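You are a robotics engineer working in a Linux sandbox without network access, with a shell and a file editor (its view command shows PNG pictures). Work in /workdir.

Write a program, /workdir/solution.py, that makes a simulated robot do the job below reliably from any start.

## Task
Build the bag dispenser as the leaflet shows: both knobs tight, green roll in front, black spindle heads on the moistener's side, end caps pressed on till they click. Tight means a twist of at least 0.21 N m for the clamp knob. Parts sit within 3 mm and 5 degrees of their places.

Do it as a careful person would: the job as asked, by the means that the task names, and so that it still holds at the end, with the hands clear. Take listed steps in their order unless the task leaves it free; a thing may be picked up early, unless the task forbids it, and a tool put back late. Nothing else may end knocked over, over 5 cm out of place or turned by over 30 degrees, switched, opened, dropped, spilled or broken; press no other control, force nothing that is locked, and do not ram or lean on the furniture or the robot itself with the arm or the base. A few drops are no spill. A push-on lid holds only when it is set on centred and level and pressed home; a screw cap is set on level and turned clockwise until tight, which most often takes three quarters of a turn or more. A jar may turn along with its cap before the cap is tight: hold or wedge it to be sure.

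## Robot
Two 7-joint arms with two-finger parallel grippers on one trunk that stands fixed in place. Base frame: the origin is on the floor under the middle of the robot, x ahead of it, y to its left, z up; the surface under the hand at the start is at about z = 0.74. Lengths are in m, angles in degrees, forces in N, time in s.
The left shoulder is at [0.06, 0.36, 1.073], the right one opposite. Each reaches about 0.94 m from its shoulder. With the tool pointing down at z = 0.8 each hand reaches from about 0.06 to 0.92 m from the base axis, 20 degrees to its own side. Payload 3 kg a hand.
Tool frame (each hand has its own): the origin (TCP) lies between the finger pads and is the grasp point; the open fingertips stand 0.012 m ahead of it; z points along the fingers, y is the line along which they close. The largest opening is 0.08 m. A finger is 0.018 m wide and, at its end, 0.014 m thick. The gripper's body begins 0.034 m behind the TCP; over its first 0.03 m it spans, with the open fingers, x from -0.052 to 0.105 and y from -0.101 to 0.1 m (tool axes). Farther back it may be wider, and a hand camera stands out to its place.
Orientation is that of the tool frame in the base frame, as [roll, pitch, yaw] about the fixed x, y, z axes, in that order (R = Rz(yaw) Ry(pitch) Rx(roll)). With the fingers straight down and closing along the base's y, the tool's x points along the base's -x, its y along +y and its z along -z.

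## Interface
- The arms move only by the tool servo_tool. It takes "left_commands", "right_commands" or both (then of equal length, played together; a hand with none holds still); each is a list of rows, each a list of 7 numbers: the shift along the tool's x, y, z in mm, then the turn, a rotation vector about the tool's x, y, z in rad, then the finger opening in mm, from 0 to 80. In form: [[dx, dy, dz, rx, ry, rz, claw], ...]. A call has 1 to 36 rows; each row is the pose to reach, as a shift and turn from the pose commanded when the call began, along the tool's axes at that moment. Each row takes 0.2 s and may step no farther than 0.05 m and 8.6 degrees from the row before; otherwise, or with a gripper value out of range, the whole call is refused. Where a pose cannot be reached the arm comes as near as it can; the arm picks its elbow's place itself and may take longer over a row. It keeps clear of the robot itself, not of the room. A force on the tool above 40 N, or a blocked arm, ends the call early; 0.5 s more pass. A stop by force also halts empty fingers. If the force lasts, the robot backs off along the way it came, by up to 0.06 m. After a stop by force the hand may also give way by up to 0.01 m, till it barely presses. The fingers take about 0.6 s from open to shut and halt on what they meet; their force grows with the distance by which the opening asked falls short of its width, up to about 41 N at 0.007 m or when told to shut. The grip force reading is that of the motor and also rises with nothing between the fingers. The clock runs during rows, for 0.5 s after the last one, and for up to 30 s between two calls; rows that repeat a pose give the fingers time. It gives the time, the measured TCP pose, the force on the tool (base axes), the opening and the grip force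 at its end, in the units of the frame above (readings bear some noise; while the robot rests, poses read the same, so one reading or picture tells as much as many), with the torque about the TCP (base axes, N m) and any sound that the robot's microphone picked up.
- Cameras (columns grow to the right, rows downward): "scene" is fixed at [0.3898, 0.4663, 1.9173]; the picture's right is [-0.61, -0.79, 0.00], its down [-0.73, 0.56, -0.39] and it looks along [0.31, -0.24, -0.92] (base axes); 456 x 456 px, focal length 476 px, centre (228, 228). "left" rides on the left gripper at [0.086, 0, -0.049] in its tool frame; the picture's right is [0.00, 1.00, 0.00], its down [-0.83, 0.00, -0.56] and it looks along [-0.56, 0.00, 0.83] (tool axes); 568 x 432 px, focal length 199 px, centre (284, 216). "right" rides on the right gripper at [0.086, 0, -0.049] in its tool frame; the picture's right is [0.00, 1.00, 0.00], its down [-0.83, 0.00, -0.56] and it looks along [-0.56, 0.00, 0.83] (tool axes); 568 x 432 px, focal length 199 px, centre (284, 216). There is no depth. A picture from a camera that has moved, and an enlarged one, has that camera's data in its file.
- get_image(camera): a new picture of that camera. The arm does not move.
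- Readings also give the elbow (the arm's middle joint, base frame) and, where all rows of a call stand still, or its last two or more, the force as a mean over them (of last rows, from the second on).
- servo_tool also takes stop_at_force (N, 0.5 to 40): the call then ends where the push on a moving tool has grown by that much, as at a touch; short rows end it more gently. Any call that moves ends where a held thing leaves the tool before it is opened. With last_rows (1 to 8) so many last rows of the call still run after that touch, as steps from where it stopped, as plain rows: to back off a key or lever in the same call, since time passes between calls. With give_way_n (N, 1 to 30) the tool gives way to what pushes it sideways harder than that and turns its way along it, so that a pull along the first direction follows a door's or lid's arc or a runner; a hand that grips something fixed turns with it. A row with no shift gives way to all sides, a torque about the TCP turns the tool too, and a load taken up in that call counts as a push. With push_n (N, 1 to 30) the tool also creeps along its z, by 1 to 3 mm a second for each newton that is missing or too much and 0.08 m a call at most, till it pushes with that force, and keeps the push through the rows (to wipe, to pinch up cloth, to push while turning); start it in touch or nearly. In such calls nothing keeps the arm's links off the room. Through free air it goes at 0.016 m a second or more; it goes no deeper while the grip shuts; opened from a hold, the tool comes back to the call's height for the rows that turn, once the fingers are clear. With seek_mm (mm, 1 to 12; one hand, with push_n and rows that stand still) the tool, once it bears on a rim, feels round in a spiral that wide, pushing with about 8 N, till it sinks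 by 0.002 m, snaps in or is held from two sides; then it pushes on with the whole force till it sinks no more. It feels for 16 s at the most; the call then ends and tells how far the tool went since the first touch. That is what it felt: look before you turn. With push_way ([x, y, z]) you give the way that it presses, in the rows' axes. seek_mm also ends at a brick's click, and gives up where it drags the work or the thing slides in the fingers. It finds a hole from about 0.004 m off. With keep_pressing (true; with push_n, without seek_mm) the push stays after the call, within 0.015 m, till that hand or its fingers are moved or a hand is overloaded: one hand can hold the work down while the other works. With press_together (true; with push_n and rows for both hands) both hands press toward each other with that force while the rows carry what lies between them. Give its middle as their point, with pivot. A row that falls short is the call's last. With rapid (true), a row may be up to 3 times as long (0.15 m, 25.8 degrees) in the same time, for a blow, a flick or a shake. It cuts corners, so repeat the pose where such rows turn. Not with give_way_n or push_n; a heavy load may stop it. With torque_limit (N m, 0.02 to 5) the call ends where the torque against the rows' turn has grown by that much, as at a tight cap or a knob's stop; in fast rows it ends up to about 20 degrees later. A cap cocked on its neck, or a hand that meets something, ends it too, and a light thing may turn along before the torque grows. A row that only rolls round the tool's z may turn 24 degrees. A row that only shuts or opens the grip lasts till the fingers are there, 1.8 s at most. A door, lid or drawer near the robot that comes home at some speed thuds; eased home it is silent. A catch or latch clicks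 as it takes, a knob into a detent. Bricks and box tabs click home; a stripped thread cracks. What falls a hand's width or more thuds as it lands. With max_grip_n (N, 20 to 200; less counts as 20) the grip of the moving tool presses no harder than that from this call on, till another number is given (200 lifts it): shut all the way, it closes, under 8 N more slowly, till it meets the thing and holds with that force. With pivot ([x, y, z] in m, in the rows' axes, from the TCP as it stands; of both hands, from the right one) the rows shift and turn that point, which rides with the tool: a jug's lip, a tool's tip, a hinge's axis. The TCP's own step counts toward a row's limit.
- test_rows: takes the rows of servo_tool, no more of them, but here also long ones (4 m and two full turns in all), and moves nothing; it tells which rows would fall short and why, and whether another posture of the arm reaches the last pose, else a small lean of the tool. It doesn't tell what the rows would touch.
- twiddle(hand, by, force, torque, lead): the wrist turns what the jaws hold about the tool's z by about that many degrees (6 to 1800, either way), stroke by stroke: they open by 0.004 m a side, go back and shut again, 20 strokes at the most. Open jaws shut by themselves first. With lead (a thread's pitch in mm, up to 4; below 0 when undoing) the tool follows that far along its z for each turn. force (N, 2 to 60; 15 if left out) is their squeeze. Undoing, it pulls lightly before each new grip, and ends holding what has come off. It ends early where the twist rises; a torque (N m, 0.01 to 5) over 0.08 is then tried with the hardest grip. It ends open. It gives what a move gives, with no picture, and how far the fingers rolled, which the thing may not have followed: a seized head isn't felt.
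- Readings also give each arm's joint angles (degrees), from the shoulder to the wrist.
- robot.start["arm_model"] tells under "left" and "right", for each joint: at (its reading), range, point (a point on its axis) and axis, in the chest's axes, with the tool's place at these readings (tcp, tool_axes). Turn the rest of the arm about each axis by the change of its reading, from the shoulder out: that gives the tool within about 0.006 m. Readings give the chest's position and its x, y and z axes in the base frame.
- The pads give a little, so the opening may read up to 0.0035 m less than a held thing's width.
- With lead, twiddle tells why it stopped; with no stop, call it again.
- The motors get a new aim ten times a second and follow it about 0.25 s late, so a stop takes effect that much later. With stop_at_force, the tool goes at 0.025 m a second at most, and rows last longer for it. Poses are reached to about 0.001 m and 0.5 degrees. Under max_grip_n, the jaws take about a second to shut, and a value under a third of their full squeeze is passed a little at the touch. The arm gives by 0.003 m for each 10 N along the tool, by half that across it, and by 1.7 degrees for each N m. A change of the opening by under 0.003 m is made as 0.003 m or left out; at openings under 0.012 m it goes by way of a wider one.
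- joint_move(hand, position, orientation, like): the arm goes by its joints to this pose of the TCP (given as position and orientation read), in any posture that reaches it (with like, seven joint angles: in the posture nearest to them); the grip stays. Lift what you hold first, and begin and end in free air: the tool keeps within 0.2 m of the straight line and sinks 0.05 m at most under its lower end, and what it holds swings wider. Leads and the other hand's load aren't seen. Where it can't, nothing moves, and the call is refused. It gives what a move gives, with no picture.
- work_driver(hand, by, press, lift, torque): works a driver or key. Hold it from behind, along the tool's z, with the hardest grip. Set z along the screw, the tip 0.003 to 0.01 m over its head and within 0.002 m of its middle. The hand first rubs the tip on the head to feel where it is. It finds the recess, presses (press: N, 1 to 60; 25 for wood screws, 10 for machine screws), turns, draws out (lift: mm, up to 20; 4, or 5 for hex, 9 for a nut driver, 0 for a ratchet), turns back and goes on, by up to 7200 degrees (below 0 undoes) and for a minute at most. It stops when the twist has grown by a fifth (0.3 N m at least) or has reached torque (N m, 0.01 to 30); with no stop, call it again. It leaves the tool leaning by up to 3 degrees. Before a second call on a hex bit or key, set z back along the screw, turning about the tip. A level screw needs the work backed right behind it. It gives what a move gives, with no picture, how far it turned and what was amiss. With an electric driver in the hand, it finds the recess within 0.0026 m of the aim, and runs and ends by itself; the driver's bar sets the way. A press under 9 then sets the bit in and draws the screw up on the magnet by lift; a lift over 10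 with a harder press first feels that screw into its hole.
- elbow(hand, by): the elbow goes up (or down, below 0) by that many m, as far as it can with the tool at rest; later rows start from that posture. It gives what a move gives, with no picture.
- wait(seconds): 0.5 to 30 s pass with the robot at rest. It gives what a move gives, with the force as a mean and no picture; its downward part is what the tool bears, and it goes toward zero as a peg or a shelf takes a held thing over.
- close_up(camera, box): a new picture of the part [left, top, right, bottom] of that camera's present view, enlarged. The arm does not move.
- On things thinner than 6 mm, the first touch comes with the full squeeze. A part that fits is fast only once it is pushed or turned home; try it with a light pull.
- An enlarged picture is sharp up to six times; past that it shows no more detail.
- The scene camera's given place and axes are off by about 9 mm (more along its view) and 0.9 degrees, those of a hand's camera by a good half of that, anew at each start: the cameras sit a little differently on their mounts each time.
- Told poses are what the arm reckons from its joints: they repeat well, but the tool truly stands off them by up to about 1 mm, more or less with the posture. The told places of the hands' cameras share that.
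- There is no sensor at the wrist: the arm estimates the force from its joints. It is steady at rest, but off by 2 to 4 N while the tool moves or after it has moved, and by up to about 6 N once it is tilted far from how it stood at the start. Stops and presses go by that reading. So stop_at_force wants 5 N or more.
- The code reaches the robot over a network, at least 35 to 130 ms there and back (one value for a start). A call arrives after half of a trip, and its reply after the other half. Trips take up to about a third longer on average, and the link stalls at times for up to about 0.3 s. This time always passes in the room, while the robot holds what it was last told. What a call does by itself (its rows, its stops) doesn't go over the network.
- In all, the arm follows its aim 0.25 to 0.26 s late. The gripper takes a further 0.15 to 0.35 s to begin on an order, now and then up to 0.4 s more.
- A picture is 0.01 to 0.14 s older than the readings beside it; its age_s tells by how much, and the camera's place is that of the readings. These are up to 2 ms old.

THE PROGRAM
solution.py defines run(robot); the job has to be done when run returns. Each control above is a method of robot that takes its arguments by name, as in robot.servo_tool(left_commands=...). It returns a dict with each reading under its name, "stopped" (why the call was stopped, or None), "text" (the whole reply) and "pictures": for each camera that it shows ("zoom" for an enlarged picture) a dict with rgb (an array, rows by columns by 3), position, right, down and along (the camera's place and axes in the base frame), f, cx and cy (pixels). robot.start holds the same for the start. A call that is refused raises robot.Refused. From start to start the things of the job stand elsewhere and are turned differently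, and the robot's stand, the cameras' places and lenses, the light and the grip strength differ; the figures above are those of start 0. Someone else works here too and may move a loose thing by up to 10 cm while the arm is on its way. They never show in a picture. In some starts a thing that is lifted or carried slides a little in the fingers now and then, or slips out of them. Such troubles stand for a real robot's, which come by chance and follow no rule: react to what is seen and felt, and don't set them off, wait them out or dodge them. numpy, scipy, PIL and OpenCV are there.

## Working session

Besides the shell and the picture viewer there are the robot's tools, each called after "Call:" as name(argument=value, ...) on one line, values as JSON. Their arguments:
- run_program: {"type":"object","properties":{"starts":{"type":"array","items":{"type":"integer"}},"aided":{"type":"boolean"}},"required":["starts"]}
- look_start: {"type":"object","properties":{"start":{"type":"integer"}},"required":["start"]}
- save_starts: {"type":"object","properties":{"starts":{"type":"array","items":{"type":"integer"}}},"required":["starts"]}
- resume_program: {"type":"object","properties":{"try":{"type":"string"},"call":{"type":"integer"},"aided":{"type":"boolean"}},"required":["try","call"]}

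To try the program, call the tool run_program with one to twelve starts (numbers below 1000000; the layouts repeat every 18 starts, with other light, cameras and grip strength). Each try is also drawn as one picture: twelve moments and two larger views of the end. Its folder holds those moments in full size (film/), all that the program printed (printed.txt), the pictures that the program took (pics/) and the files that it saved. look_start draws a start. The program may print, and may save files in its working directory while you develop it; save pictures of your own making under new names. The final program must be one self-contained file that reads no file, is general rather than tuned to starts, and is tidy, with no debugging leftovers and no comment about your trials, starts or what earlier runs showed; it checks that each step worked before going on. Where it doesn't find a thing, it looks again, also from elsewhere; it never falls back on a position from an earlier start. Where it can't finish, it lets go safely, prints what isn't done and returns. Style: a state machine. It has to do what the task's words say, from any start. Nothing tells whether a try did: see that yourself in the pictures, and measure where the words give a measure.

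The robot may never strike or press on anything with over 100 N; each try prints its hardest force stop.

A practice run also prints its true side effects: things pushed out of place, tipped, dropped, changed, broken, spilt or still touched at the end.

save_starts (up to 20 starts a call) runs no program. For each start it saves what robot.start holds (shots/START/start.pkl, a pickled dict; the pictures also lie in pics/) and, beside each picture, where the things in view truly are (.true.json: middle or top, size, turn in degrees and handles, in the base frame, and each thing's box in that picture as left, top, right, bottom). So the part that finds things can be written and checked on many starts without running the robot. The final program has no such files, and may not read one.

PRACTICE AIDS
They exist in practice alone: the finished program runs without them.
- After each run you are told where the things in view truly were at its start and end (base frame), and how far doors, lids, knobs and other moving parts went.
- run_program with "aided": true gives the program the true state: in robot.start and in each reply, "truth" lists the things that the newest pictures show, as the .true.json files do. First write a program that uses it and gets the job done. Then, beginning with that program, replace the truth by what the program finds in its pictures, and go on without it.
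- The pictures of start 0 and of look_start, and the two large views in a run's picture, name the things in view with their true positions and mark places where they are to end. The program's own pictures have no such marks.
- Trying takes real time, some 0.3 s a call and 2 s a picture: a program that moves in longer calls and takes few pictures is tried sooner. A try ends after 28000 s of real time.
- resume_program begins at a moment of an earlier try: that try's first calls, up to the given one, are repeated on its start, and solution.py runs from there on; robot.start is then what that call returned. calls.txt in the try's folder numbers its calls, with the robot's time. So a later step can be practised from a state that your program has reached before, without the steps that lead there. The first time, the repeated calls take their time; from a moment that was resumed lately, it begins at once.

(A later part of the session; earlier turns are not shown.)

```bash
cd /workdir && ls && wc -l src/*.py dev/*.py
```

```text
build.py
cs.py
dev
devlib.py
ed.py
exp1.py
exp2.py
exp3.py
exp4.py
exp5.py
g1.py
g2.py
g3.py
geomfit.py
kin.py
kin2.py
lg.sh
mont.py
off.py
old
pics
pl.py
runs
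shots
show.py
solution.py
src
start0
t1.py
t10.py
t11.py
t12.py
t2.py
t3.py
t4.py
t5.py
t6.py
t7.py
t8.py
t9.py
tmp
    95 src/a_core.py
   312 src/b_shape.py
   405 src/c_vision.py
   161 src/d_arm.py
   210 src/e_world.py
   330 src/f_handling.py
   190 src/g_base.py
   347 src/h_build.py
   149 src/i_job.py
    69 dev/hooks.py
     5 dev/m_base.py
    39 dev/m_drop.py
     0 dev/m_full.py
     3 dev/m_survey.py
     2 dev/m_tour.py
     9 dev/m_x.py
  2326 total
```

```bash
cd /workdir && cat src/a_core.py src/b_shape.py
```

```text
"""Builds the bag dispenser of the leaflet with two arms.

The parts are found by colour, measured by fitting edge models to the hand cameras' pictures,
and put together by a state machine in which every step is checked before the next one begins.
Lengths are in metres and angles in degrees; the part drawings are in millimetres.
"""
import collections
import enum
import functools
import heapq
import itertools
import math

import cv2
import numpy as np
from scipy.spatial.transform import Rotation

MM = 0.001
TABLE = 0.74
HANDS = ("left", "right")
X, Y, Z = np.eye(3)
CLOUD_STEP = 0.006
FAR = 0.02


# ---------------------------------------------------------------- geometry

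def rot(axis, degrees):
    return Rotation.from_rotvec(np.asarray(axis, float) * np.radians(degrees)).as_matrix()


def frame(position=(0, 0, 0), axes=np.eye(3)):
    pose = np.eye(4)
    pose[:3, :3], pose[:3, 3] = axes, position
    return pose


def inv(pose):
    return frame(-pose[:3, :3].T @ pose[:3, 3], pose[:3, :3].T)


def apply(pose, points):
    return np.asarray(points, float) @ pose[:3, :3].T + pose[:3, 3]


def shifted(pose, shift):
    return frame(pose[:3, 3] + shift, pose[:3, :3])


def twist(values):
    return frame(values[:3], Rotation.from_rotvec(values[3:]).as_matrix())


def untwist(pose):
    return np.r_[pose[:3, 3], Rotation.from_matrix(pose[:3, :3]).as_rotvec()]


def gap(a, b):
    """Distance and angle between two poses."""
    change = untwist(inv(a) @ b)
    return np.linalg.norm(change[:3]), np.degrees(np.linalg.norm(change[3:]))


def unit(vector):
    return vector / (np.linalg.norm(vector, axis=-1, keepdims=True) + 1e-12)


def wrap(degrees, period=360.0):
    return (degrees + period / 2) % period - period / 2


def heading(vector):
    return np.degrees(np.arctan2(vector[1], vector[0]))


def flat(x, y, yaw, z=TABLE):
    return frame((x, y, z), rot(Z, yaw))


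def drawn(x, y, z, yaw=0.0):
    """A pose given in the millimetres of a drawing."""
    return flat(x * MM, y * MM, yaw, z * MM)


def circle(axis, count):
    """Unit vectors all round an axis."""
    first = unit(np.cross(axis, Z if abs(axis[2]) < 0.9 else X))
    angle = np.linspace(0, 2 * np.pi, count, endpoint=False)[:, None]
    return np.cos(angle) * first + np.sin(angle) * np.cross(axis, first)


def shares(length, step):
    """Evenly spread fractions of a length, without its ends, as a column."""
    count = int(length / step + 0.6)
    return (np.arange(count)[:, None] + 1) / (count + 1)


# ---------------------------------------------------------------- solids and shapes

class Box:
    def __init__(self, low, high, colour):
        self.low, self.high = np.minimum(low, high) * MM, np.maximum(low, high) * MM
        self.colour = colour

    def distance(self, points):
        beyond = np.maximum(self.low - points, points - self.high)
        return np.linalg.norm(beyond.clip(0), axis=1) + beyond.max(1).clip(None, 0)

    def cuts(self, points, rays, margin):
        near, far = (self.low - margin - points) / rays, (self.high + margin - points) / rays
        return np.minimum(near, far).max(1).clip(0) < np.maximum(near, far).min(1).clip(None, 1)

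    def cloud(self):
        """Points along the twelve edges."""
        steps = [np.linspace(a, b, int((b - a) / CLOUD_STEP) + 2) for a, b in zip(self.low, self.high)]
        grid = np.stack(np.meshgrid(*steps), axis=-1).reshape(-1, 3)
        return grid[(np.isclose(grid, self.low) | np.isclose(grid, self.high)).sum(1) > 1]

    def top(self, up):
        """Points round the face that looks most nearly up."""
        axis, points = np.abs(up).argmax(), self.cloud()
        return points[np.isclose(points[:, axis], (self.high if up[axis] > 0 else self.low)[axis])]


class Rod:
    def __init__(self, start, end, radius, colour, bore=0.0):
        self.start, along = np.array(start) * MM, (np.array(end) - start) * MM
        self.axis, self.length = unit(along), np.linalg.norm(along)
        self.radius, self.bore, self.colour = radius * MM, bore * MM, colour

    def _split(self, vectors):
        height = vectors @ self.axis
        return height, vectors - height[:, None] * self.axis

    def distance(self, points):
        height, radial = self._split(points - self.start)
        away = np.linalg.norm(radial, axis=1)
        sideways = np.maximum(away - self.radius, self.bore - away) if self.bore else away - self.radius
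        beyond = np.c_[sideways, np.maximum(-height, height - self.length)]
        return np.linalg.norm(beyond.clip(0), axis=1) + beyond.max(1).clip(None, 0)

    def cuts(self, points, rays, margin):
        (height, radial), (climb, way) = self._split(points - self.start), self._split(rays)
        speed = (way ** 2).sum(1) + 1e-15
        middle = -(radial * way).sum(1) / speed
        half = np.sqrt((middle ** 2 - ((radial ** 2).sum(1) - (self.radius + margin) ** 2) / speed).clip(0))
        near, far = (-margin - height) / (climb + 1e-12), (self.length + margin - height) / (climb + 1e-12)
        enter = np.maximum(middle - half, np.minimum(near, far)).clip(0)
        return enter < np.minimum(middle + half, np.maximum(near, far)).clip(None, 1)

    def cloud(self):
        heights = np.linspace(0, self.length, int(self.length / CLOUD_STEP / 2) + 2)
        spokes = self.radius * circle(self.axis, max(8, int(2 * np.pi * self.radius / CLOUD_STEP)))
        return (self.start + heights[:, None, None] * self.axis + spokes).reshape(-1, 3)

    def flanks(self, eye, step):
        """The two lines along which the rod's side turns away from an eye."""
        toward = self._split((eye - self.start)[None])[1][0]
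        ratio = min(self.radius / np.linalg.norm(toward), 1.0)
        middles = self.start + shares(self.length / MM, step) * self.length * self.axis
        for sign in (1, -1):
            normal = ratio * unit(toward) + sign * np.sqrt(1 - ratio ** 2) * np.cross(self.axis, unit(toward))
            yield np.stack(np.broadcast_arrays(middles + self.radius * normal, self.axis, normal), axis=1)


class Shape:
    """A thing as edges to look for in a picture and as coloured solids that take up room."""

    def __init__(self, step=2.0):
        self.step = step
        self.edges = np.zeros((0, 4, 3))
        self.solids, self.rounds = [], []

    def _add(self, points, tangents, face_a, face_b):
        rows = np.stack(np.broadcast_arrays(points * MM, tangents, face_a, face_b), axis=1)
        self.edges = np.concatenate([self.edges, rows])

    def line(self, a, b, face_a, face_b):
        self._add(a + shares(np.linalg.norm(b - a), self.step) * (b - a), unit(b - a), face_a, face_b)

    def rim(self, centre, axis, radius, side=1):
        """A circular edge of a face that looks along axis; side is -1 for a hole."""
        radial = circle(axis, max(16, int(3 * np.pi * radius / self.step)))
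        self._add(np.array(centre) + radius * radial, np.cross(axis, radial), axis, side * radial)

    def outline(self, corners, axis, low, high):
        """The edges of a counter-clockwise outline that is drawn out along a coordinate axis."""
        normal, first, second = np.roll(np.eye(3), -axis, axis=0)
        corners = np.array([u * first + v * second for u, v in corners])
        sides = unit(np.cross(np.roll(corners, -1, axis=0) - corners, normal))
        for k, corner in enumerate(corners):
            after = corners[(k + 1) % len(corners)]
            self.line(corner + low * normal, after + low * normal, -normal, sides[k])
            self.line(corner + high * normal, after + high * normal, normal, sides[k])
            self.line(corner + low * normal, corner + high * normal, sides[k - 1], sides[k])

    def fill(self, low, high, colour=None):
        self.solids.append(Box(low, high, colour))

    def box(self, low, high, colour=None):
        self.outline([low[:2], (high[0], low[1]), high[:2], (low[0], high[1])], 2, low[2], high[2])
        self.fill(low, high, colour)

    def rod(self, start, end, radius, colour=None, rims=(0, 0), bore=0.0):
        """A cylinder; rims tells by how much each end's edge is rounded off, or None to leave it out."""
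        rod = Rod(start, end, radius, colour, bore)
        for centre, axis, rounding in ((start, -rod.axis, rims[0]), (end, rod.axis, rims[1])):
            if rounding is not None:
                self.rim(centre - rounding * axis, axis, radius - rounding)
        self.solids.append(rod)
        self.rounds.append(rod)

    def cloud(self):
        return np.vstack([solid.cloud() for solid in self.solids])

    def bounds(self):
        return Box(self.cloud.min(0) / MM, self.cloud.max(0) / MM, None)

    def middle(self):
        return (self.bounds.low + self.bounds.high) / 2

    def radius(self):
        return np.linalg.norm(self.bounds.high - self.bounds.low) / 2

    def colours(self):
        return sorted({solid.colour for solid in self.solids if solid.colour})

    def distance(self, points, colour=None):
        return np.min([solid.distance(points) for solid in self.solids if colour in (None, solid.colour)], axis=0)

    def seen_from(self, eye):
        """Points, tangents and outward normals (zero on creases) of the edges that face an eye."""
        points, tangents, face_a, face_b = self.edges.transpose(1, 0, 2)
        front_a, front_b = ((face * (eye - points)).sum(1) > 0 for face in (face_a, face_b))
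        outward = (face_a + face_b) * (front_a != front_b)[:, None]
        found = [np.stack([points, tangents, outward], axis=1)[front_a | front_b]]
        found += [flank for rod in self.rounds for flank in rod.flanks(eye, self.step)]
        return np.concatenate(found).transpose(1, 0, 2)

    def hides(self, points, eye, margin):
        """Which points are hidden from an eye by the solids, grown by a margin."""
        rays = eye - points
        rays[np.abs(rays) < 1e-9] = 1e-9
        hidden = self.bounds.cuts(points, rays, abs(margin))
        if hidden.any():
            hidden[hidden] = np.any([solid.cuts(points[hidden], rays[hidden], margin) for solid in self.solids], axis=0)
        return hidden


def clearance(shape, pose, other, other_pose):
    """The distance between two shapes, up to FAR; below zero where they overlap."""
    least = FAR
    for a, b, change in ((shape, other, inv(other_pose) @ pose), (other, shape, inv(pose) @ other_pose)):
        points = apply(change, a.cloud)
        points = points[((points > b.bounds.low - FAR) & (points < b.bounds.high + FAR)).all(1)]
        if len(points):
            least = min(least, b.distance(points).min())
    return least


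# ---------------------------------------------------------------- drawings

BASE_TOP, FOOT_TOP, WALL_TOP = 8.0, 5.0, 85.0
STUD, WALL, RING = 115.0, 62.5, (116.0, -61.5)
HOLE, NOTCH, NOTCH_FLOOR, LAP = (36.0, 48.0), 72.0, 65.0, 8.0
SLOT, SLOT_FLOOR = 28.0, 8.0


def draw_base():
    shape = Shape(3)
    shape.outline([(-141.2, -87.2), (141.2, -87.2), (141.2, 87.2), (-141.2, 87.2)], 2, 0, BASE_TOP - 0.2)
    shape.fill((-141, -87, 0), (141, 87, BASE_TOP - 0.2), "grey")
    shape.step = 1.5
    for side in (1, -1):
        shape.rod((side * STUD, 0, BASE_TOP), (side * STUD, 0, 28), 4, rims=(None, 0.4))
        for y in (24, -24):
            shape.rod((side * 83, y, BASE_TOP), (side * 83, y, 14), 3, rims=(None, None))
    shape.rod((*RING, BASE_TOP), (*RING, 14), 24.5, "black", bore=20.6)
    shape.rim((*RING, 14), Z, 20.6, -1)
    return shape


def draw_cheek():
    shape = Shape(2)
    inner, outer = NOTCH - 3.1, NOTCH + 3.1
    half = [(83, 0), (83, WALL_TOP), (outer, WALL_TOP), (outer, NOTCH_FLOOR), (inner, NOTCH_FLOOR), (inner, WALL_TOP)]
    shape.outline(half + [(-y, z) for y, z in half[::-1]], 0, -2.5, 2.5)
    shape.fill((-2.5, -83, 0), (2.5, 83, NOTCH_FLOOR), "green")
    shape.fill((-2.5, -inner, 0), (2.5, inner, WALL_TOP), "green")
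    shape.box((-13.5, -34, 0), (70.5, 34, FOOT_TOP), "green")
    for side in (1, -1):
        shape.fill((-2.5, side * outer, 0), (2.5, side * 83, WALL_TOP), "green")
        shape.rim((20.5, side * 24, FOOT_TOP), Z, 3.4, -1)
        for y in (HOLE[0], -HOLE[0]):
            shape.rim((side * 2.5, y, HOLE[1]), side * X, 6.7, -1)
    shape.rim((STUD - WALL, 0, FOOT_TOP), Z, 4.45, -1)
    return shape


def draw_knob():
    shape = Shape(1.5)
    shape.rod((0, 0, 17.8), (0, 0, 31), 14.7, "black", rims=(0, 0.4))
    shape.rod((0, 0, 0), (0, 0, 17.8), 8.9, "black", rims=(0, None))
    return shape


def draw_spindle():
    shape = Shape(2)
    shape.rod((-20, 0, 0), (0, 0, 0), 11.7, "black")
    shape.rod((0, 0, 0), (140, 0, 0), 6, "grey", rims=(0, None))
    shape.step = 0.9
    shape.rim((140, 0, 0), X, 6)
    shape.rim((145.8, 0, 0), X, 2.5)
    shape.step = 2.5
    shape.fill((140, -2, -2), (145.5, 2, 2))
    return shape


def draw_roll(colour):
    shape = Shape(2.5)
    shape.rod((-56, 0, 0), (56, 0, 0), 25.8, colour, rims=(0.3, 0.3))
    for side in (1, -1):
        shape.rim((side * 56, 0, 0), side * X, 9.3, -1)
    return shape


def draw_cap():
    shape = Shape(1.2)
    shape.rod((-8, 0, 0), (10, 0, 0), 11.9, "orange", rims=(0, 0.3))
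    shape.rod((-10, 0, 0), (-8, 0, 0), 9.9, "orange", rims=(0, None))
    shape.rim((10, 0, 0), X, 7.4, -1)
    return shape


def draw_plate(top, thickness):
    """A plate with two laps in its lower edge; top is the right half of its upper edge, from the end inward."""
    shape = Shape(2)
    inner, outer, height = WALL - 3.1, WALL + 3.1, top[0][1]
    half = [(inner, 0), (inner, LAP), (outer, LAP), (outer, 0), (78, 0)] + top
    shape.outline([(z, -x) for x, z in half] + [(z, x) for x, z in half[::-1]], 1, -thickness / 2, thickness / 2)
    shape.fill((-78, -thickness / 2, LAP), (78, thickness / 2, height), "plain")
    for low, high in ((-78, -outer), (-inner, inner), (outer, 78)):
        shape.fill((low, -thickness / 2, 0), (high, thickness / 2, height), "plain")
    return shape


def draw_tongue():
    shape = draw_plate([(78, 32), (38.7, 32), (35, 46), (25, 46), (21.3, 32)], 4.6)
    for side in (1, -1):
        shape.fill((side * 25, -2.3, 0), (side * 35, 2.3, 46), "plain")
    return shape


def draw_moistener():
    shape = Shape(1.5)
    shape.rod((0, 0, 0), (0, 0, 27.5), 20, "blue", rims=(0.7, 0.7))
    shape.rod((0, 0, 27.5), (0, 0, 32.5), 15, "yellow", rims=(None, 0.4))
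    return shape


def draw_rest():
    shape = Shape(3)
    shape.box((-55, -52, 0), (55, 52, 7), "wood")
    for x in (-55, 45):
        for low, high in ((-52, -37), (-23, 23), (37, 52)):
            shape.box((x, low, 7), (x + 10, high, 28), "wood")
    return shape


def draw_block(with_notice):
    shape = Shape(3)
    shape.outline([(-87.5, -50), (87.5, -50), (87.5, 50), (-87.5, 50)], 2, 0, 20)
    shape.fill((-87.5, -50, 0), (87.5, 50, SLOT_FLOOR), "wood")
    for low, high in ((-50, -SLOT - 3.5), (3.5 - SLOT, SLOT - 3.5), (SLOT + 3.5, 50)):
        shape.fill((-87.5, low, 0), (87.5, high, 20), "wood")
    if with_notice:
        shape.box((-78, SLOT - 2.5, 20), (78, SLOT + 2.5, 83), "grey")
    return shape


def draw_leaflet():
    shape = Shape(8)
    shape.box((0, -210, 0), (4, 210, 310))
    shape.fill((0, -210, 0), (4, 210, 30), "grey")
    return shape


@functools.cache
def draw_hand(opening, with_camera):
    """The gripper in the tool's frame, at a finger opening in whole millimetres."""
    shape = Shape()
    for side in (1, -1):
        for inner, outer, width, back, front in ((0, 15, 9, -8, 12), (4, 19, 10, -15, -8), (6, 27, 10.5, -40, -15)):
            shape.fill((-width, side * (opening / 2 + inner), back), (width, side * (opening / 2 + outer), front))
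    shape.fill((-17, -101, -50), (17, 101, -34))
    shape.fill((-23, -101, -110), (23, 101, -50))
    if with_camera:
        shape.fill((-52, -15, -82), (-23, 15, -45))
        shape.fill((23, -10, -105), (80, 10, -72))
        shape.fill((74, -22, -85), (106, 22, -46))
        shape.rod((0, 0, -110), (0, 0, -230), 48)
    return shape
```

```bash
cd /workdir && cat src/c_vision.py
```

```text
# ---------------------------------------------------------------- things

class Kind:
    def __init__(self, name, shape, *rests, falls=()):
        """Rests are the usual ways to lie and falls those after a drop: axes, height over the table, and turns to be tried."""
        self.name, self.shape = name, shape
        self.rests, self.falls = ([(frame((0, 0, lift * MM - (shape.cloud @ axes[2]).min()), axes), yaws)
                                   for axes, lift, yaws in ways] for ways in (rests, falls))


def tipped(axis, yaws, *angles):
    return [(rot(axis, angle), 0, yaws) for angle in angles]


LEVEL = np.eye(3)
ALL_ROUND, HALF_ROUND, CLOCK, NO_TURN = range(0, 360, 6), range(0, 180, 10), range(0, 360, 30), (0,)
PLATE_FALLS = tipped(X, ALL_ROUND, 90, 72, 108, 50, 130)
BASE = Kind("base", draw_base(), (LEVEL, 0, ALL_ROUND))
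CHEEK = Kind("cheek", draw_cheek(), (LEVEL, 0, ALL_ROUND), falls=tipped(Y, ALL_ROUND, -97.4, 128.7))
KNOB = Kind("knob", draw_knob(), (LEVEL, 0, NO_TURN), falls=tipped(Y, CLOCK, 72.5, 90) + tipped(Y, NO_TURN, 180))
SPINDLE = Kind("spindle", draw_spindle(), (rot(Y, 2.3), 0, ALL_ROUND), (LEVEL, 14.3, ALL_ROUND), falls=tipped(Y, ALL_ROUND, 14, -12))
RED_ROLL = Kind("red roll", draw_roll("red"), (LEVEL, 0, HALF_ROUND), falls=tipped(Y, NO_TURN, 90))
GREEN_ROLL = Kind("green roll", draw_roll("green"), (LEVEL, 0, HALF_ROUND), falls=tipped(Y, NO_TURN, 90))
CAP = Kind("end cap", draw_cap(), (LEVEL, -0.4, CLOCK), falls=tipped(Y, NO_TURN, 90, -90))
TONGUE = Kind("tongue bar", draw_tongue(), (LEVEL, 0, HALF_ROUND), falls=PLATE_FALLS)
NOTICE = Kind("notice plate", draw_plate([(78, 75)], 5), (LEVEL, 0, HALF_ROUND), falls=PLATE_FALLS)
MOISTENER = Kind("moistener", draw_moistener(), (LEVEL, 0, NO_TURN), falls=tipped(Y, CLOCK, 90) + tipped(Y, NO_TURN, 180))
REST = Kind("spindle rest", draw_rest(), (LEVEL, 0, HALF_ROUND[:9]), (LEVEL, 0, HALF_ROUND[9:]))
BLOCK = Kind("plate block", draw_block(False), (LEVEL, 0, HALF_ROUND))
FULL_BLOCK = Kind("plate block", draw_block(True), (LEVEL, 0, ALL_ROUND))
LEAFLET = Kind("leaflet", draw_leaflet(), (rot(Y, 30), 0, range(-30, 31, 3)))


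class Part:
    def __init__(self, kind, pose):
        self.kind, self.shape, self.pose = kind, kind.shape, pose
        self.holder = None
        self.riders = []
        self.support = 0.0
        self.doubted = False

    @property
    def middle(self):
        return apply(self.pose, self.shape.middle)

    def move_to(self, pose):
        """Takes along the parts that sit on this one."""
        for rider in self.riders:
            rider.pose = pose @ inv(self.pose) @ rider.pose
        self.pose = pose

    def hides(self, points, eye):
        back = inv(self.pose)
        return self.shape.hides(apply(back, points), apply(back, eye), -0.75 * MM)

    def overlaps(self, other):
        return (np.linalg.norm(self.middle - other.middle) < 0.008
                or clearance(self.shape, self.pose, other.shape, other.pose) < -2 * MM)

    def turned(self, axes):
        """The pose with other axes and the same middle."""
        return frame(self.middle - axes @ self.shape.middle, axes)

    def lying(self, rest, turn=0.0):
        """The pose in a rest on the table that is most like the present one, or turned from that."""
        change = self.pose[:3, :3] @ rest[:3, :3].T
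        pose = self.turned(rot(Z, heading(change[:2, 0] + (change[1, 1], -change[0, 1])) + turn) @ rest[:3, :3])
        return shifted(pose, (TABLE + rest[2, 3] - pose[2, 3]) * Z)


# ---------------------------------------------------------------- pictures

OPPONENT = np.array([[0.577, 0.577, 0.577], [1.06, -1.06, 0], [0.61, 0.61, -1.22]], np.float32)
PLAIN = {"grey", "black", "plain"}
CELL = 0.004
AREA = ((0.46, -0.56), (1.12, 0.76))


class View:
    """One picture of a hand camera, with the pose of the tool that took it."""

    def __init__(self, arm, picture):
        self.arm, self.tool, self.hand = arm, arm.pose, draw_hand(round(arm.opening / MM), False)
        self.focal, self.centre = picture["f"], np.array([picture["cx"], picture["cy"]]) - 0.5
        self.rgb = np.asarray(picture["rgb"])

    @property
    def camera(self):
        return self.tool @ self.arm.mount

    def shades(self):
        return cv2.GaussianBlur(self.rgb.astype(np.float32) @ OPPONENT.T, (0, 0), 0.7)

    @property
    def tones(self):
        return np.log(cv2.GaussianBlur(self.rgb.astype(np.float32), (0, 0), 0.5) + 3)

    def masks(self):
        """Where each colour shows, judged against the table's own tone."""
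        tones = self.tones - self.arm.table_tone
        red, yellow, light = tones[..., 0] - tones[..., 1], tones[..., 1] - tones[..., 2], tones.mean(2)
        green, blue = (red < -0.3) & (yellow > -0.05), (red < -0.3) & (yellow < -0.33)
        plain = (red + yellow < -0.14 - 0.4 * (light + 0.45).clip(-0.4, 0)) & ~green & ~blue
        return {"green": green, "blue": blue, "grey": plain & (light > -0.3), "black": plain & (light < -0.3), "plain": plain,
                "red": (red > 0.3) & (yellow < 0.35 * red + 0.05),
                "orange": (red > -0.02) & (red < 0.7) & (yellow > 0.5 - 0.5 * light),
                "wood": (red > -0.08) & (red < 0.45) & (yellow > 0.11) & (yellow < 0.5 - 0.5 * light),
                "yellow": (red > -0.25) & (red < 0.1) & (yellow > 0.3) & (light > -0.2),
                "table": (np.abs(red) < 0.1) & (np.abs(yellow) < 0.15)}

    def mask(self, colours):
        return np.any([self.masks[colour] for colour in colours], axis=0).astype(np.float32)

    def past_hand(self):
        """The pixels that look past the hand."""
        height, width = self.rgb.shape[:2]
        pixels = np.stack(np.meshgrid(np.arange(2, width, 4), np.arange(2, height, 4)), axis=-1)
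        far = apply(self.arm.mount, np.insert((pixels.reshape(-1, 2) - self.centre) / self.focal, 2, 1, axis=1))
        blocked = self.hand.hides(far, self.arm.mount[:3, 3], 3 * MM).reshape(pixels.shape[:2])
        return cv2.resize(blocked.astype(np.uint8), (width, height), interpolation=cv2.INTER_NEAREST) == 0

    def covered_by(self, things):
        """The pixels in which some things appear."""
        covered = np.zeros(self.rgb.shape[:2], np.uint8)
        for thing in things:
            for solid in thing.shape.solids:
                pixels, local, _ = self.project(apply(thing.pose, solid.cloud()))
                pixels = pixels[local[:, 2] != 1].clip(-5000, 5000).astype(np.int32)
                if len(pixels):
                    cv2.fillConvexPoly(covered, cv2.convexHull(pixels), 1)
        return cv2.dilate(covered, np.ones((5, 5), np.uint8)) > 0

    def project(self, points):
        """Pixels of points, the points in the camera's frame, and which of them lie within the picture."""
        local = apply(inv(self.camera), points)
        ahead = local[:, 2] > 0.02
        local[~ahead, 2] = 1
        pixels = self.focal * local[:, :2] / local[:, 2:] + self.centre
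        return pixels, local, ahead & ((pixels > 3) & (pixels < np.array(self.rgb.shape[1::-1]) - 4)).all(1)

    def shows(self, points, things):
        """The same, without the points that the hand or a thing hides."""
        pixels, local, seen = self.project(points)
        seen[seen] = ~self.hand.hides(apply(inv(self.tool), points[seen]), self.arm.mount[:3, 3], 1.5 * MM)
        for thing in things:
            seen[seen] = ~thing.hides(points[seen], self.camera[:3, 3])
        return pixels, local, seen


def sample(image, pixels):
    pixels = pixels.astype(np.float32)
    return cv2.remap(image, pixels[..., 0], pixels[..., 1], cv2.INTER_LINEAR, borderMode=cv2.BORDER_REPLICATE)


def pick(image, pixels):
    columns, rows = np.round(pixels).astype(int).T
    return image[rows, columns]


def table_tone(views):
    points = np.stack(np.meshgrid(np.arange(0.6, 0.9, 0.01), np.arange(-0.4, 0.5, 0.01), [TABLE]), -1).reshape(-1, 3)
    found = []
    for view in views:
        pixels, _, seen = view.shows(points, [])
        found.append(pick(view.tones, pixels[seen]))
    return np.median(np.vstack(found), axis=0)


# ---------------------------------------------------------------- measuring by edges

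ON_TABLE = np.array([0.01, 0.01, 0, 0, 0, 0.15])
IN_HAND = np.array([0.003, 0.0005, 0.003, 0.015, 0.1, 0.015])
ANY_WAY = np.array([0.004, 0.004, 0.004, 0.06, 0.06, 0.06])
TUMBLED = np.array([0.01, 0.01, 0.008, 0.15, 0.15, 0.15])
MOUNT_PLAY = np.array([0.005, 0.005, 0.005, 0.01, 0.01, 0.01])
ROUGH, FINE = (6, 5, 4, 3, 2, 1.5), (2.5, 2, 1.4, 1, 0.7, 0.5)


def nearest_edges(view, pixels, normals, spread, paint, outline):
    """Offset and strength of the likeliest edge along each normal; an outline should have its paint inside."""
    reach = int(min(40, 2.5 * spread.max())) + 1
    steps = np.arange(-reach - 2, reach + 3)
    along = pixels[:, None] + steps[:, None] * normals[:, None]
    sideways = (normals[:, ::-1] * (-1.5, 1.5))[:, None]
    profile = sum(sample(view.shades, along + k * sideways) for k in (-1, 0, 1)) / 3
    slope = np.linalg.norm(profile[:, 2:] - profile[:, :-2], axis=2)
    before, middle, after = slope[:, :-2], slope[:, 1:-1], slope[:, 2:]
    strength = (middle >= before) * (middle > after) * (middle > 3.5) * middle ** 2 / (middle ** 2 + 60)
    inside = sample(paint, along)
    strength[outline] *= 0.35 + 0.65 * (inside[:, :-4] - inside[:, 4:]).clip(0)[outline]
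    best = (strength * np.exp(-0.5 * (steps[2:-2] / spread[:, None]) ** 2)).argmax(1)
    a, b, c, strength = (values[np.arange(len(best)), best] for values in (before, middle, after, strength))
    return steps[2:-2][best] + 0.5 * (a - c) / np.minimum(a - 2 * b + c, -1e-6), strength


def edge_readings(view, part, things, spread):
    """A part's visible edge points, the pixels per metre by which they move, and where the picture has them."""
    points, tangents, outward = part.shape.seen_from(apply(inv(part.pose), view.camera[:3, 3]))
    points = apply(part.pose, points)
    pixels, local, seen = view.shows(points, things)
    if seen.sum() < 4:
        return None
    into_camera = view.camera[:3, :3].T @ part.pose[:3, :3]
    local, outward = local[seen], outward[seen] @ into_camera.T
    plane = np.cross(local, tangents[seen] @ into_camera.T)
    plane *= np.where((plane * outward).sum(1) < 0, -1, 1)[:, None] / (np.hypot(*plane[:, :2].T)[:, None] + 1e-12)
    scale = view.focal / local[:, 2]
    spread = np.maximum(spread * MM * scale, 1.0)
    paint = view.mask(part.shape.colours)
    offsets, strength = nearest_edges(view, pixels[seen], plane[:, :2], spread, paint, outward.any(1))
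    return points[seen], plane * scale[:, None] @ view.camera[:3, :3].T, offsets, strength, spread


def leverage(handle, points, gradients):
    """How the offsets change with a small twist in the frame of handle."""
    gradients = gradients @ handle[:3, :3]
    return np.c_[gradients, np.cross(apply(inv(handle), points), gradients)]


def fit(parts, views, things, spreads=FINE, play=ON_TABLE, arms=()):
    """Moves the parts, and the camera mounts of the arms given, until drawn and pictured edges agree."""
    members = [(k, member) for k, part in enumerate(parts) for member in (part, *part.riders)]
    things = list(dict.fromkeys([member for _, member in members] + list(things)))
    plays = np.concatenate([IN_HAND if part.holder else play for part in parts] + [MOUNT_PLAY] * len(arms))
    moved, owners, hits = np.zeros(len(plays)), np.zeros(0), np.zeros(0)
    for spread in spreads:
        handles = [part.holder.pose if part.holder else frame(part.middle) for part in parts]
        blocks = []
        for view, (number, (k, member)) in itertools.product(views, enumerate(members)):
            readings = edge_readings(view, member, things, spread)
            if readings:
                rows = np.zeros((len(readings[0]), len(parts) + len(arms), 6))
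                rows[:, k] = leverage(handles[k], *readings[:2])
                if view.arm in arms:
                    rows[:, len(parts) + arms.index(view.arm)] = -leverage(view.camera, *readings[:2])
                blocks.append((rows.reshape(len(rows), -1) * plays, *readings[2:], np.full(len(rows), number)))
        if not blocks:
            break
        rows, offsets, strength, widths, owners = map(np.concatenate, zip(*blocks))
        step = np.zeros(len(plays))
        for _ in range(6):
            misses = 2 * (offsets - rows @ step) / widths
            weights = 0.4 * strength / (1 + misses ** 2) ** 2 / np.maximum(widths, 1.4) ** 2
            step = np.linalg.solve((rows.T * weights) @ rows + np.eye(len(step)), rows.T @ (weights * offsets) - moved)
        moved += step
        hits = (np.abs(misses) < 1.6) * np.minimum(strength / 0.3, 1)
        twists = [twist(values) for values in (step * plays).reshape(-1, 6)]
        for part, handle, change in zip(parts, handles, twists):
            part.move_to(handle @ change @ inv(handle) @ part.pose)
        for arm, change in zip(arms, twists[len(parts):]):
            arm.mount = arm.mount @ change
    for number, (_, member) in enumerate(members):
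        own = owners == number
        member.support = hits[own].sum() / (own.sum() + 10) * painted(member, views, things)
    for part in parts:
        part.support = max(member.support for member in (part, *part.riders))


def fit_best(part, poses, views, things, spreads, play):
    """Fits a part from each of some poses, and leaves it where the pictures support it best."""
    trials = []
    for pose in poses:
        part.move_to(pose)
        fit([part], views, things, spreads, play)
        trials.append((part.support, part.pose))
    part.support, pose = max(trials, key=lambda trial: trial[0])
    part.move_to(pose)
    if len(trials) > 1: log('   trials', part.kind.name, np.array([t[0] for t in trials]))  # DEV


def painted(part, views, things):
    """The share of a part's visible body that has the right colour. Of a plate only the top counts, as its sides mirror the table."""
    shape, others, found = part.shape, [thing for thing in things if thing is not part], []
    for solid, view in itertools.product(shape.solids, views):
        if solid.colour:
            points = solid.top(part.pose[2, :3]) if solid.colour == "plain" else solid.cloud()
            points = 0.7 * points + 0.3 * points.mean(0)
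            pixels, _, seen = view.shows(apply(part.pose, points), others)
            rays = apply(inv(part.pose), view.camera[:3, 3]) - points
            for cover in shape.solids:
                if cover is not solid and (cover.colour != solid.colour or cover.colour == "plain"):
                    seen &= ~cover.cuts(points, rays, -0.2 * MM)
            alike = len(PLAIN & set(shape.colours)) > 1
            found.extend(pick(view.masks["plain" if alike else solid.colour], pixels[seen]))
    return np.mean(found) if found else 0.0


# ---------------------------------------------------------------- finding by colour

TableTop = collections.namedtuple("TableTop", "front right left")


def footprints(things):
    """For each cell of the table, the distance to the nearest of the things."""
    free = np.ones(np.ceil(np.diff(AREA, axis=0)[0] / CELL).astype(int) + (60, 0), np.uint8)
    for thing in things:
        for solid in thing.shape.solids:
            cells = np.round((apply(thing.pose, solid.cloud())[:, :2] - AREA[0]) / CELL).astype(np.int32)
            cv2.fillConvexPoly(free, cv2.convexHull(cells[:, ::-1].copy()), 0)
    return cv2.distanceTransform(free, cv2.DIST_L2, 5) * CELL


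class Overview:
    """Several views thrown onto level planes over the table, where things are looked for by their colours.

    Once things are known, it does not count where one of them, or the floor, shows in the colour looked for.
    """

    def __init__(self, views, top=None, known=()):
        self.views, self.known = views, known
        self.grid = np.stack(np.meshgrid(*(np.arange(a, b, CELL) for a, b in zip(*AREA)), indexing="ij"), axis=-1)
        self.evidence, self.fresh = functools.cache(self.evidence), functools.cache(self.fresh)
        self.top = top or self.table_top()

    def fresh(self, view, colour):
        colours = PLAIN if colour in PLAIN else {colour}
        return view.masks[colour] & ~view.covered_by([thing for thing in self.known if colours & set(thing.shape.colours)])

    def evidence(self, colour, level):
        """For each cell at a level, the share of the views in which it has a colour."""
        points = np.insert(self.grid.reshape(-1, 2), 2, TABLE + level * CELL, axis=1)
        votes, looks = np.zeros((2, len(points)), np.float32)
        for view in self.views:
            pixels, local, seen = view.project(points)
            weights = pick(view.past_hand, pixels[seen]) * 0.09 / (local[seen] ** 2).sum(1)
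            if self.known and colour in PLAIN:
                eye = view.camera[:3, 3]
                weights *= self.over_table(eye + (points[seen] - eye) * (eye[2] - TABLE) / (eye[2] - points[0, 2]), 0.005)
            votes[seen] += weights * pick(self.fresh(view, colour), pixels[seen])
            looks[seen] += weights
        return (votes / (looks + 0.1)).reshape(self.grid.shape[:2])

    def over_table(self, points, inset):
        x, y = points[..., 0], points[..., 1]
        return (x > self.top.front + inset) & (y > self.top.right + inset) & (y < self.top.left - inset)

    def table_top(self):
        xs, ys = self.grid[:, 0, 0], self.grid[0, :, 1]
        cover = self.evidence("table", 0)[:, np.abs(ys) < 0.3].mean(1)
        front = xs[np.argmax(cover > 0.6 * cover.max())]
        sides = ys[self.evidence("table", 0)[xs > front].mean(0) > 0.3]
        return TableTop(front, sides.min(), sides.max())

    def stencils(self, shape, rest):
        """Slices through a shape: each asks for its colour inside, and for none of it just outside."""
        span = int(np.linalg.norm(apply(rest, shape.cloud)[:, :2], axis=1).max() / CELL) + 5
        cells = np.mgrid[-span:span + 1, -span:span + 1].reshape(2, -1).T * CELL
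        for colour in shape.colours:
            heights = np.concatenate([apply(rest, solid.cloud())[:, 2] for solid in shape.solids if solid.colour == colour])
            levels = [0.68] if colour == "plain" else [0.04, 0.45, 0.85] if np.ptp(heights) > 0.025 else [0.5]
            beside = np.inf
            for height in heights.min() + np.ptp(heights) * np.array(levels):
                away = shape.distance(apply(inv(rest), np.insert(cells, 2, height, axis=1)), colour)
                beside = np.minimum(beside, away)
                inside, outside = away < 1.5 * MM, (beside > 3 * MM) & (beside < 12 * MM)
                stencil = (inside / inside.sum() - 0.6 * outside / outside.sum()) / len(levels) / len(shape.colours)
                yield self.evidence(colour, round(height / CELL)), stencil.reshape(2 * span + 1, -1).astype(np.float32)

    def peaks(self, shape, rest, yaws, count, allowed):
        stencils = list(self.stencils(shape, rest))
        size = len(stencils[0][1])
        best, best_yaw = np.zeros((2, *self.grid.shape[:2]), np.float32)
        for yaw in yaws:
            turn = cv2.getRotationMatrix2D((size // 2, size // 2), yaw, 1)
            score = sum(cv2.filter2D(evidence, -1, cv2.warpAffine(stencil, turn, (size, size)), borderType=cv2.BORDER_REPLICATE)
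                        for evidence, stencil in stencils)
            best_yaw[score > best], best = yaw, np.maximum(best, score)
        best[~allowed] = 0
        for _ in range(count):
            cell = np.unravel_index(best.argmax(), best.shape)
            if best[cell] > 0.1:
                yield best[cell], flat(*self.grid[cell], best_yaw[cell]) @ rest
            best[np.linalg.norm(self.grid - self.grid[cell], axis=2) < 0.025] = 0

    def bears(self, part, things):
        """Whether a part is over the table and rests on something."""
        height = apply(part.pose, part.shape.cloud)[:, 2].min() - TABLE
        gaps = [clearance(part.shape, part.pose, thing.shape, thing.pose) for thing in things]
        return self.over_table(part.middle, 0.0) and -0.004 < min([height] + gaps) < 0.004

    def find(self, kind, count, things, hints=(), lift=None):
        """The likeliest parts of a kind that stand clear of the things already known.

        With a lift, they may have fallen in any way, onto something of about that height. Hints are poses to try too.
        """
        allowed = self.over_table(self.grid - (0.1, 0), 0.2) if kind is LEAFLET else self.over_table(self.grid, 0.0)
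        if not lift:
            allowed &= footprints([thing for thing in things if thing.kind not in (BASE, REST)])[:len(allowed)] > 0
        rests = kind.rests if lift is None else [(shifted(rest, lift * Z), yaws) for rest, yaws in kind.rests + kind.falls]
        peaks = [peak for rest, yaws in rests for peak in self.peaks(kind.shape, rest, yaws, count + 2, allowed)]
        poses = [pose for _, pose in sorted(peaks, key=lambda peak: -peak[0])[:4 * count + 6]]
        guesses = [Part(kind, pose) for pose in (*poses, *hints)]
        for guess in guesses:
            fit([guess], self.views, things, ROUGH, ON_TABLE if lift is None else TUMBLED)
        found = []
        for guess in sorted(guesses, key=lambda part: -part.support):
            if (guess.support > 0.15 and (lift is None or self.bears(guess, things))
                    and not any(guess.overlaps(thing) for thing in things + found)):
                found.append(guess)
        return found[:count]
```

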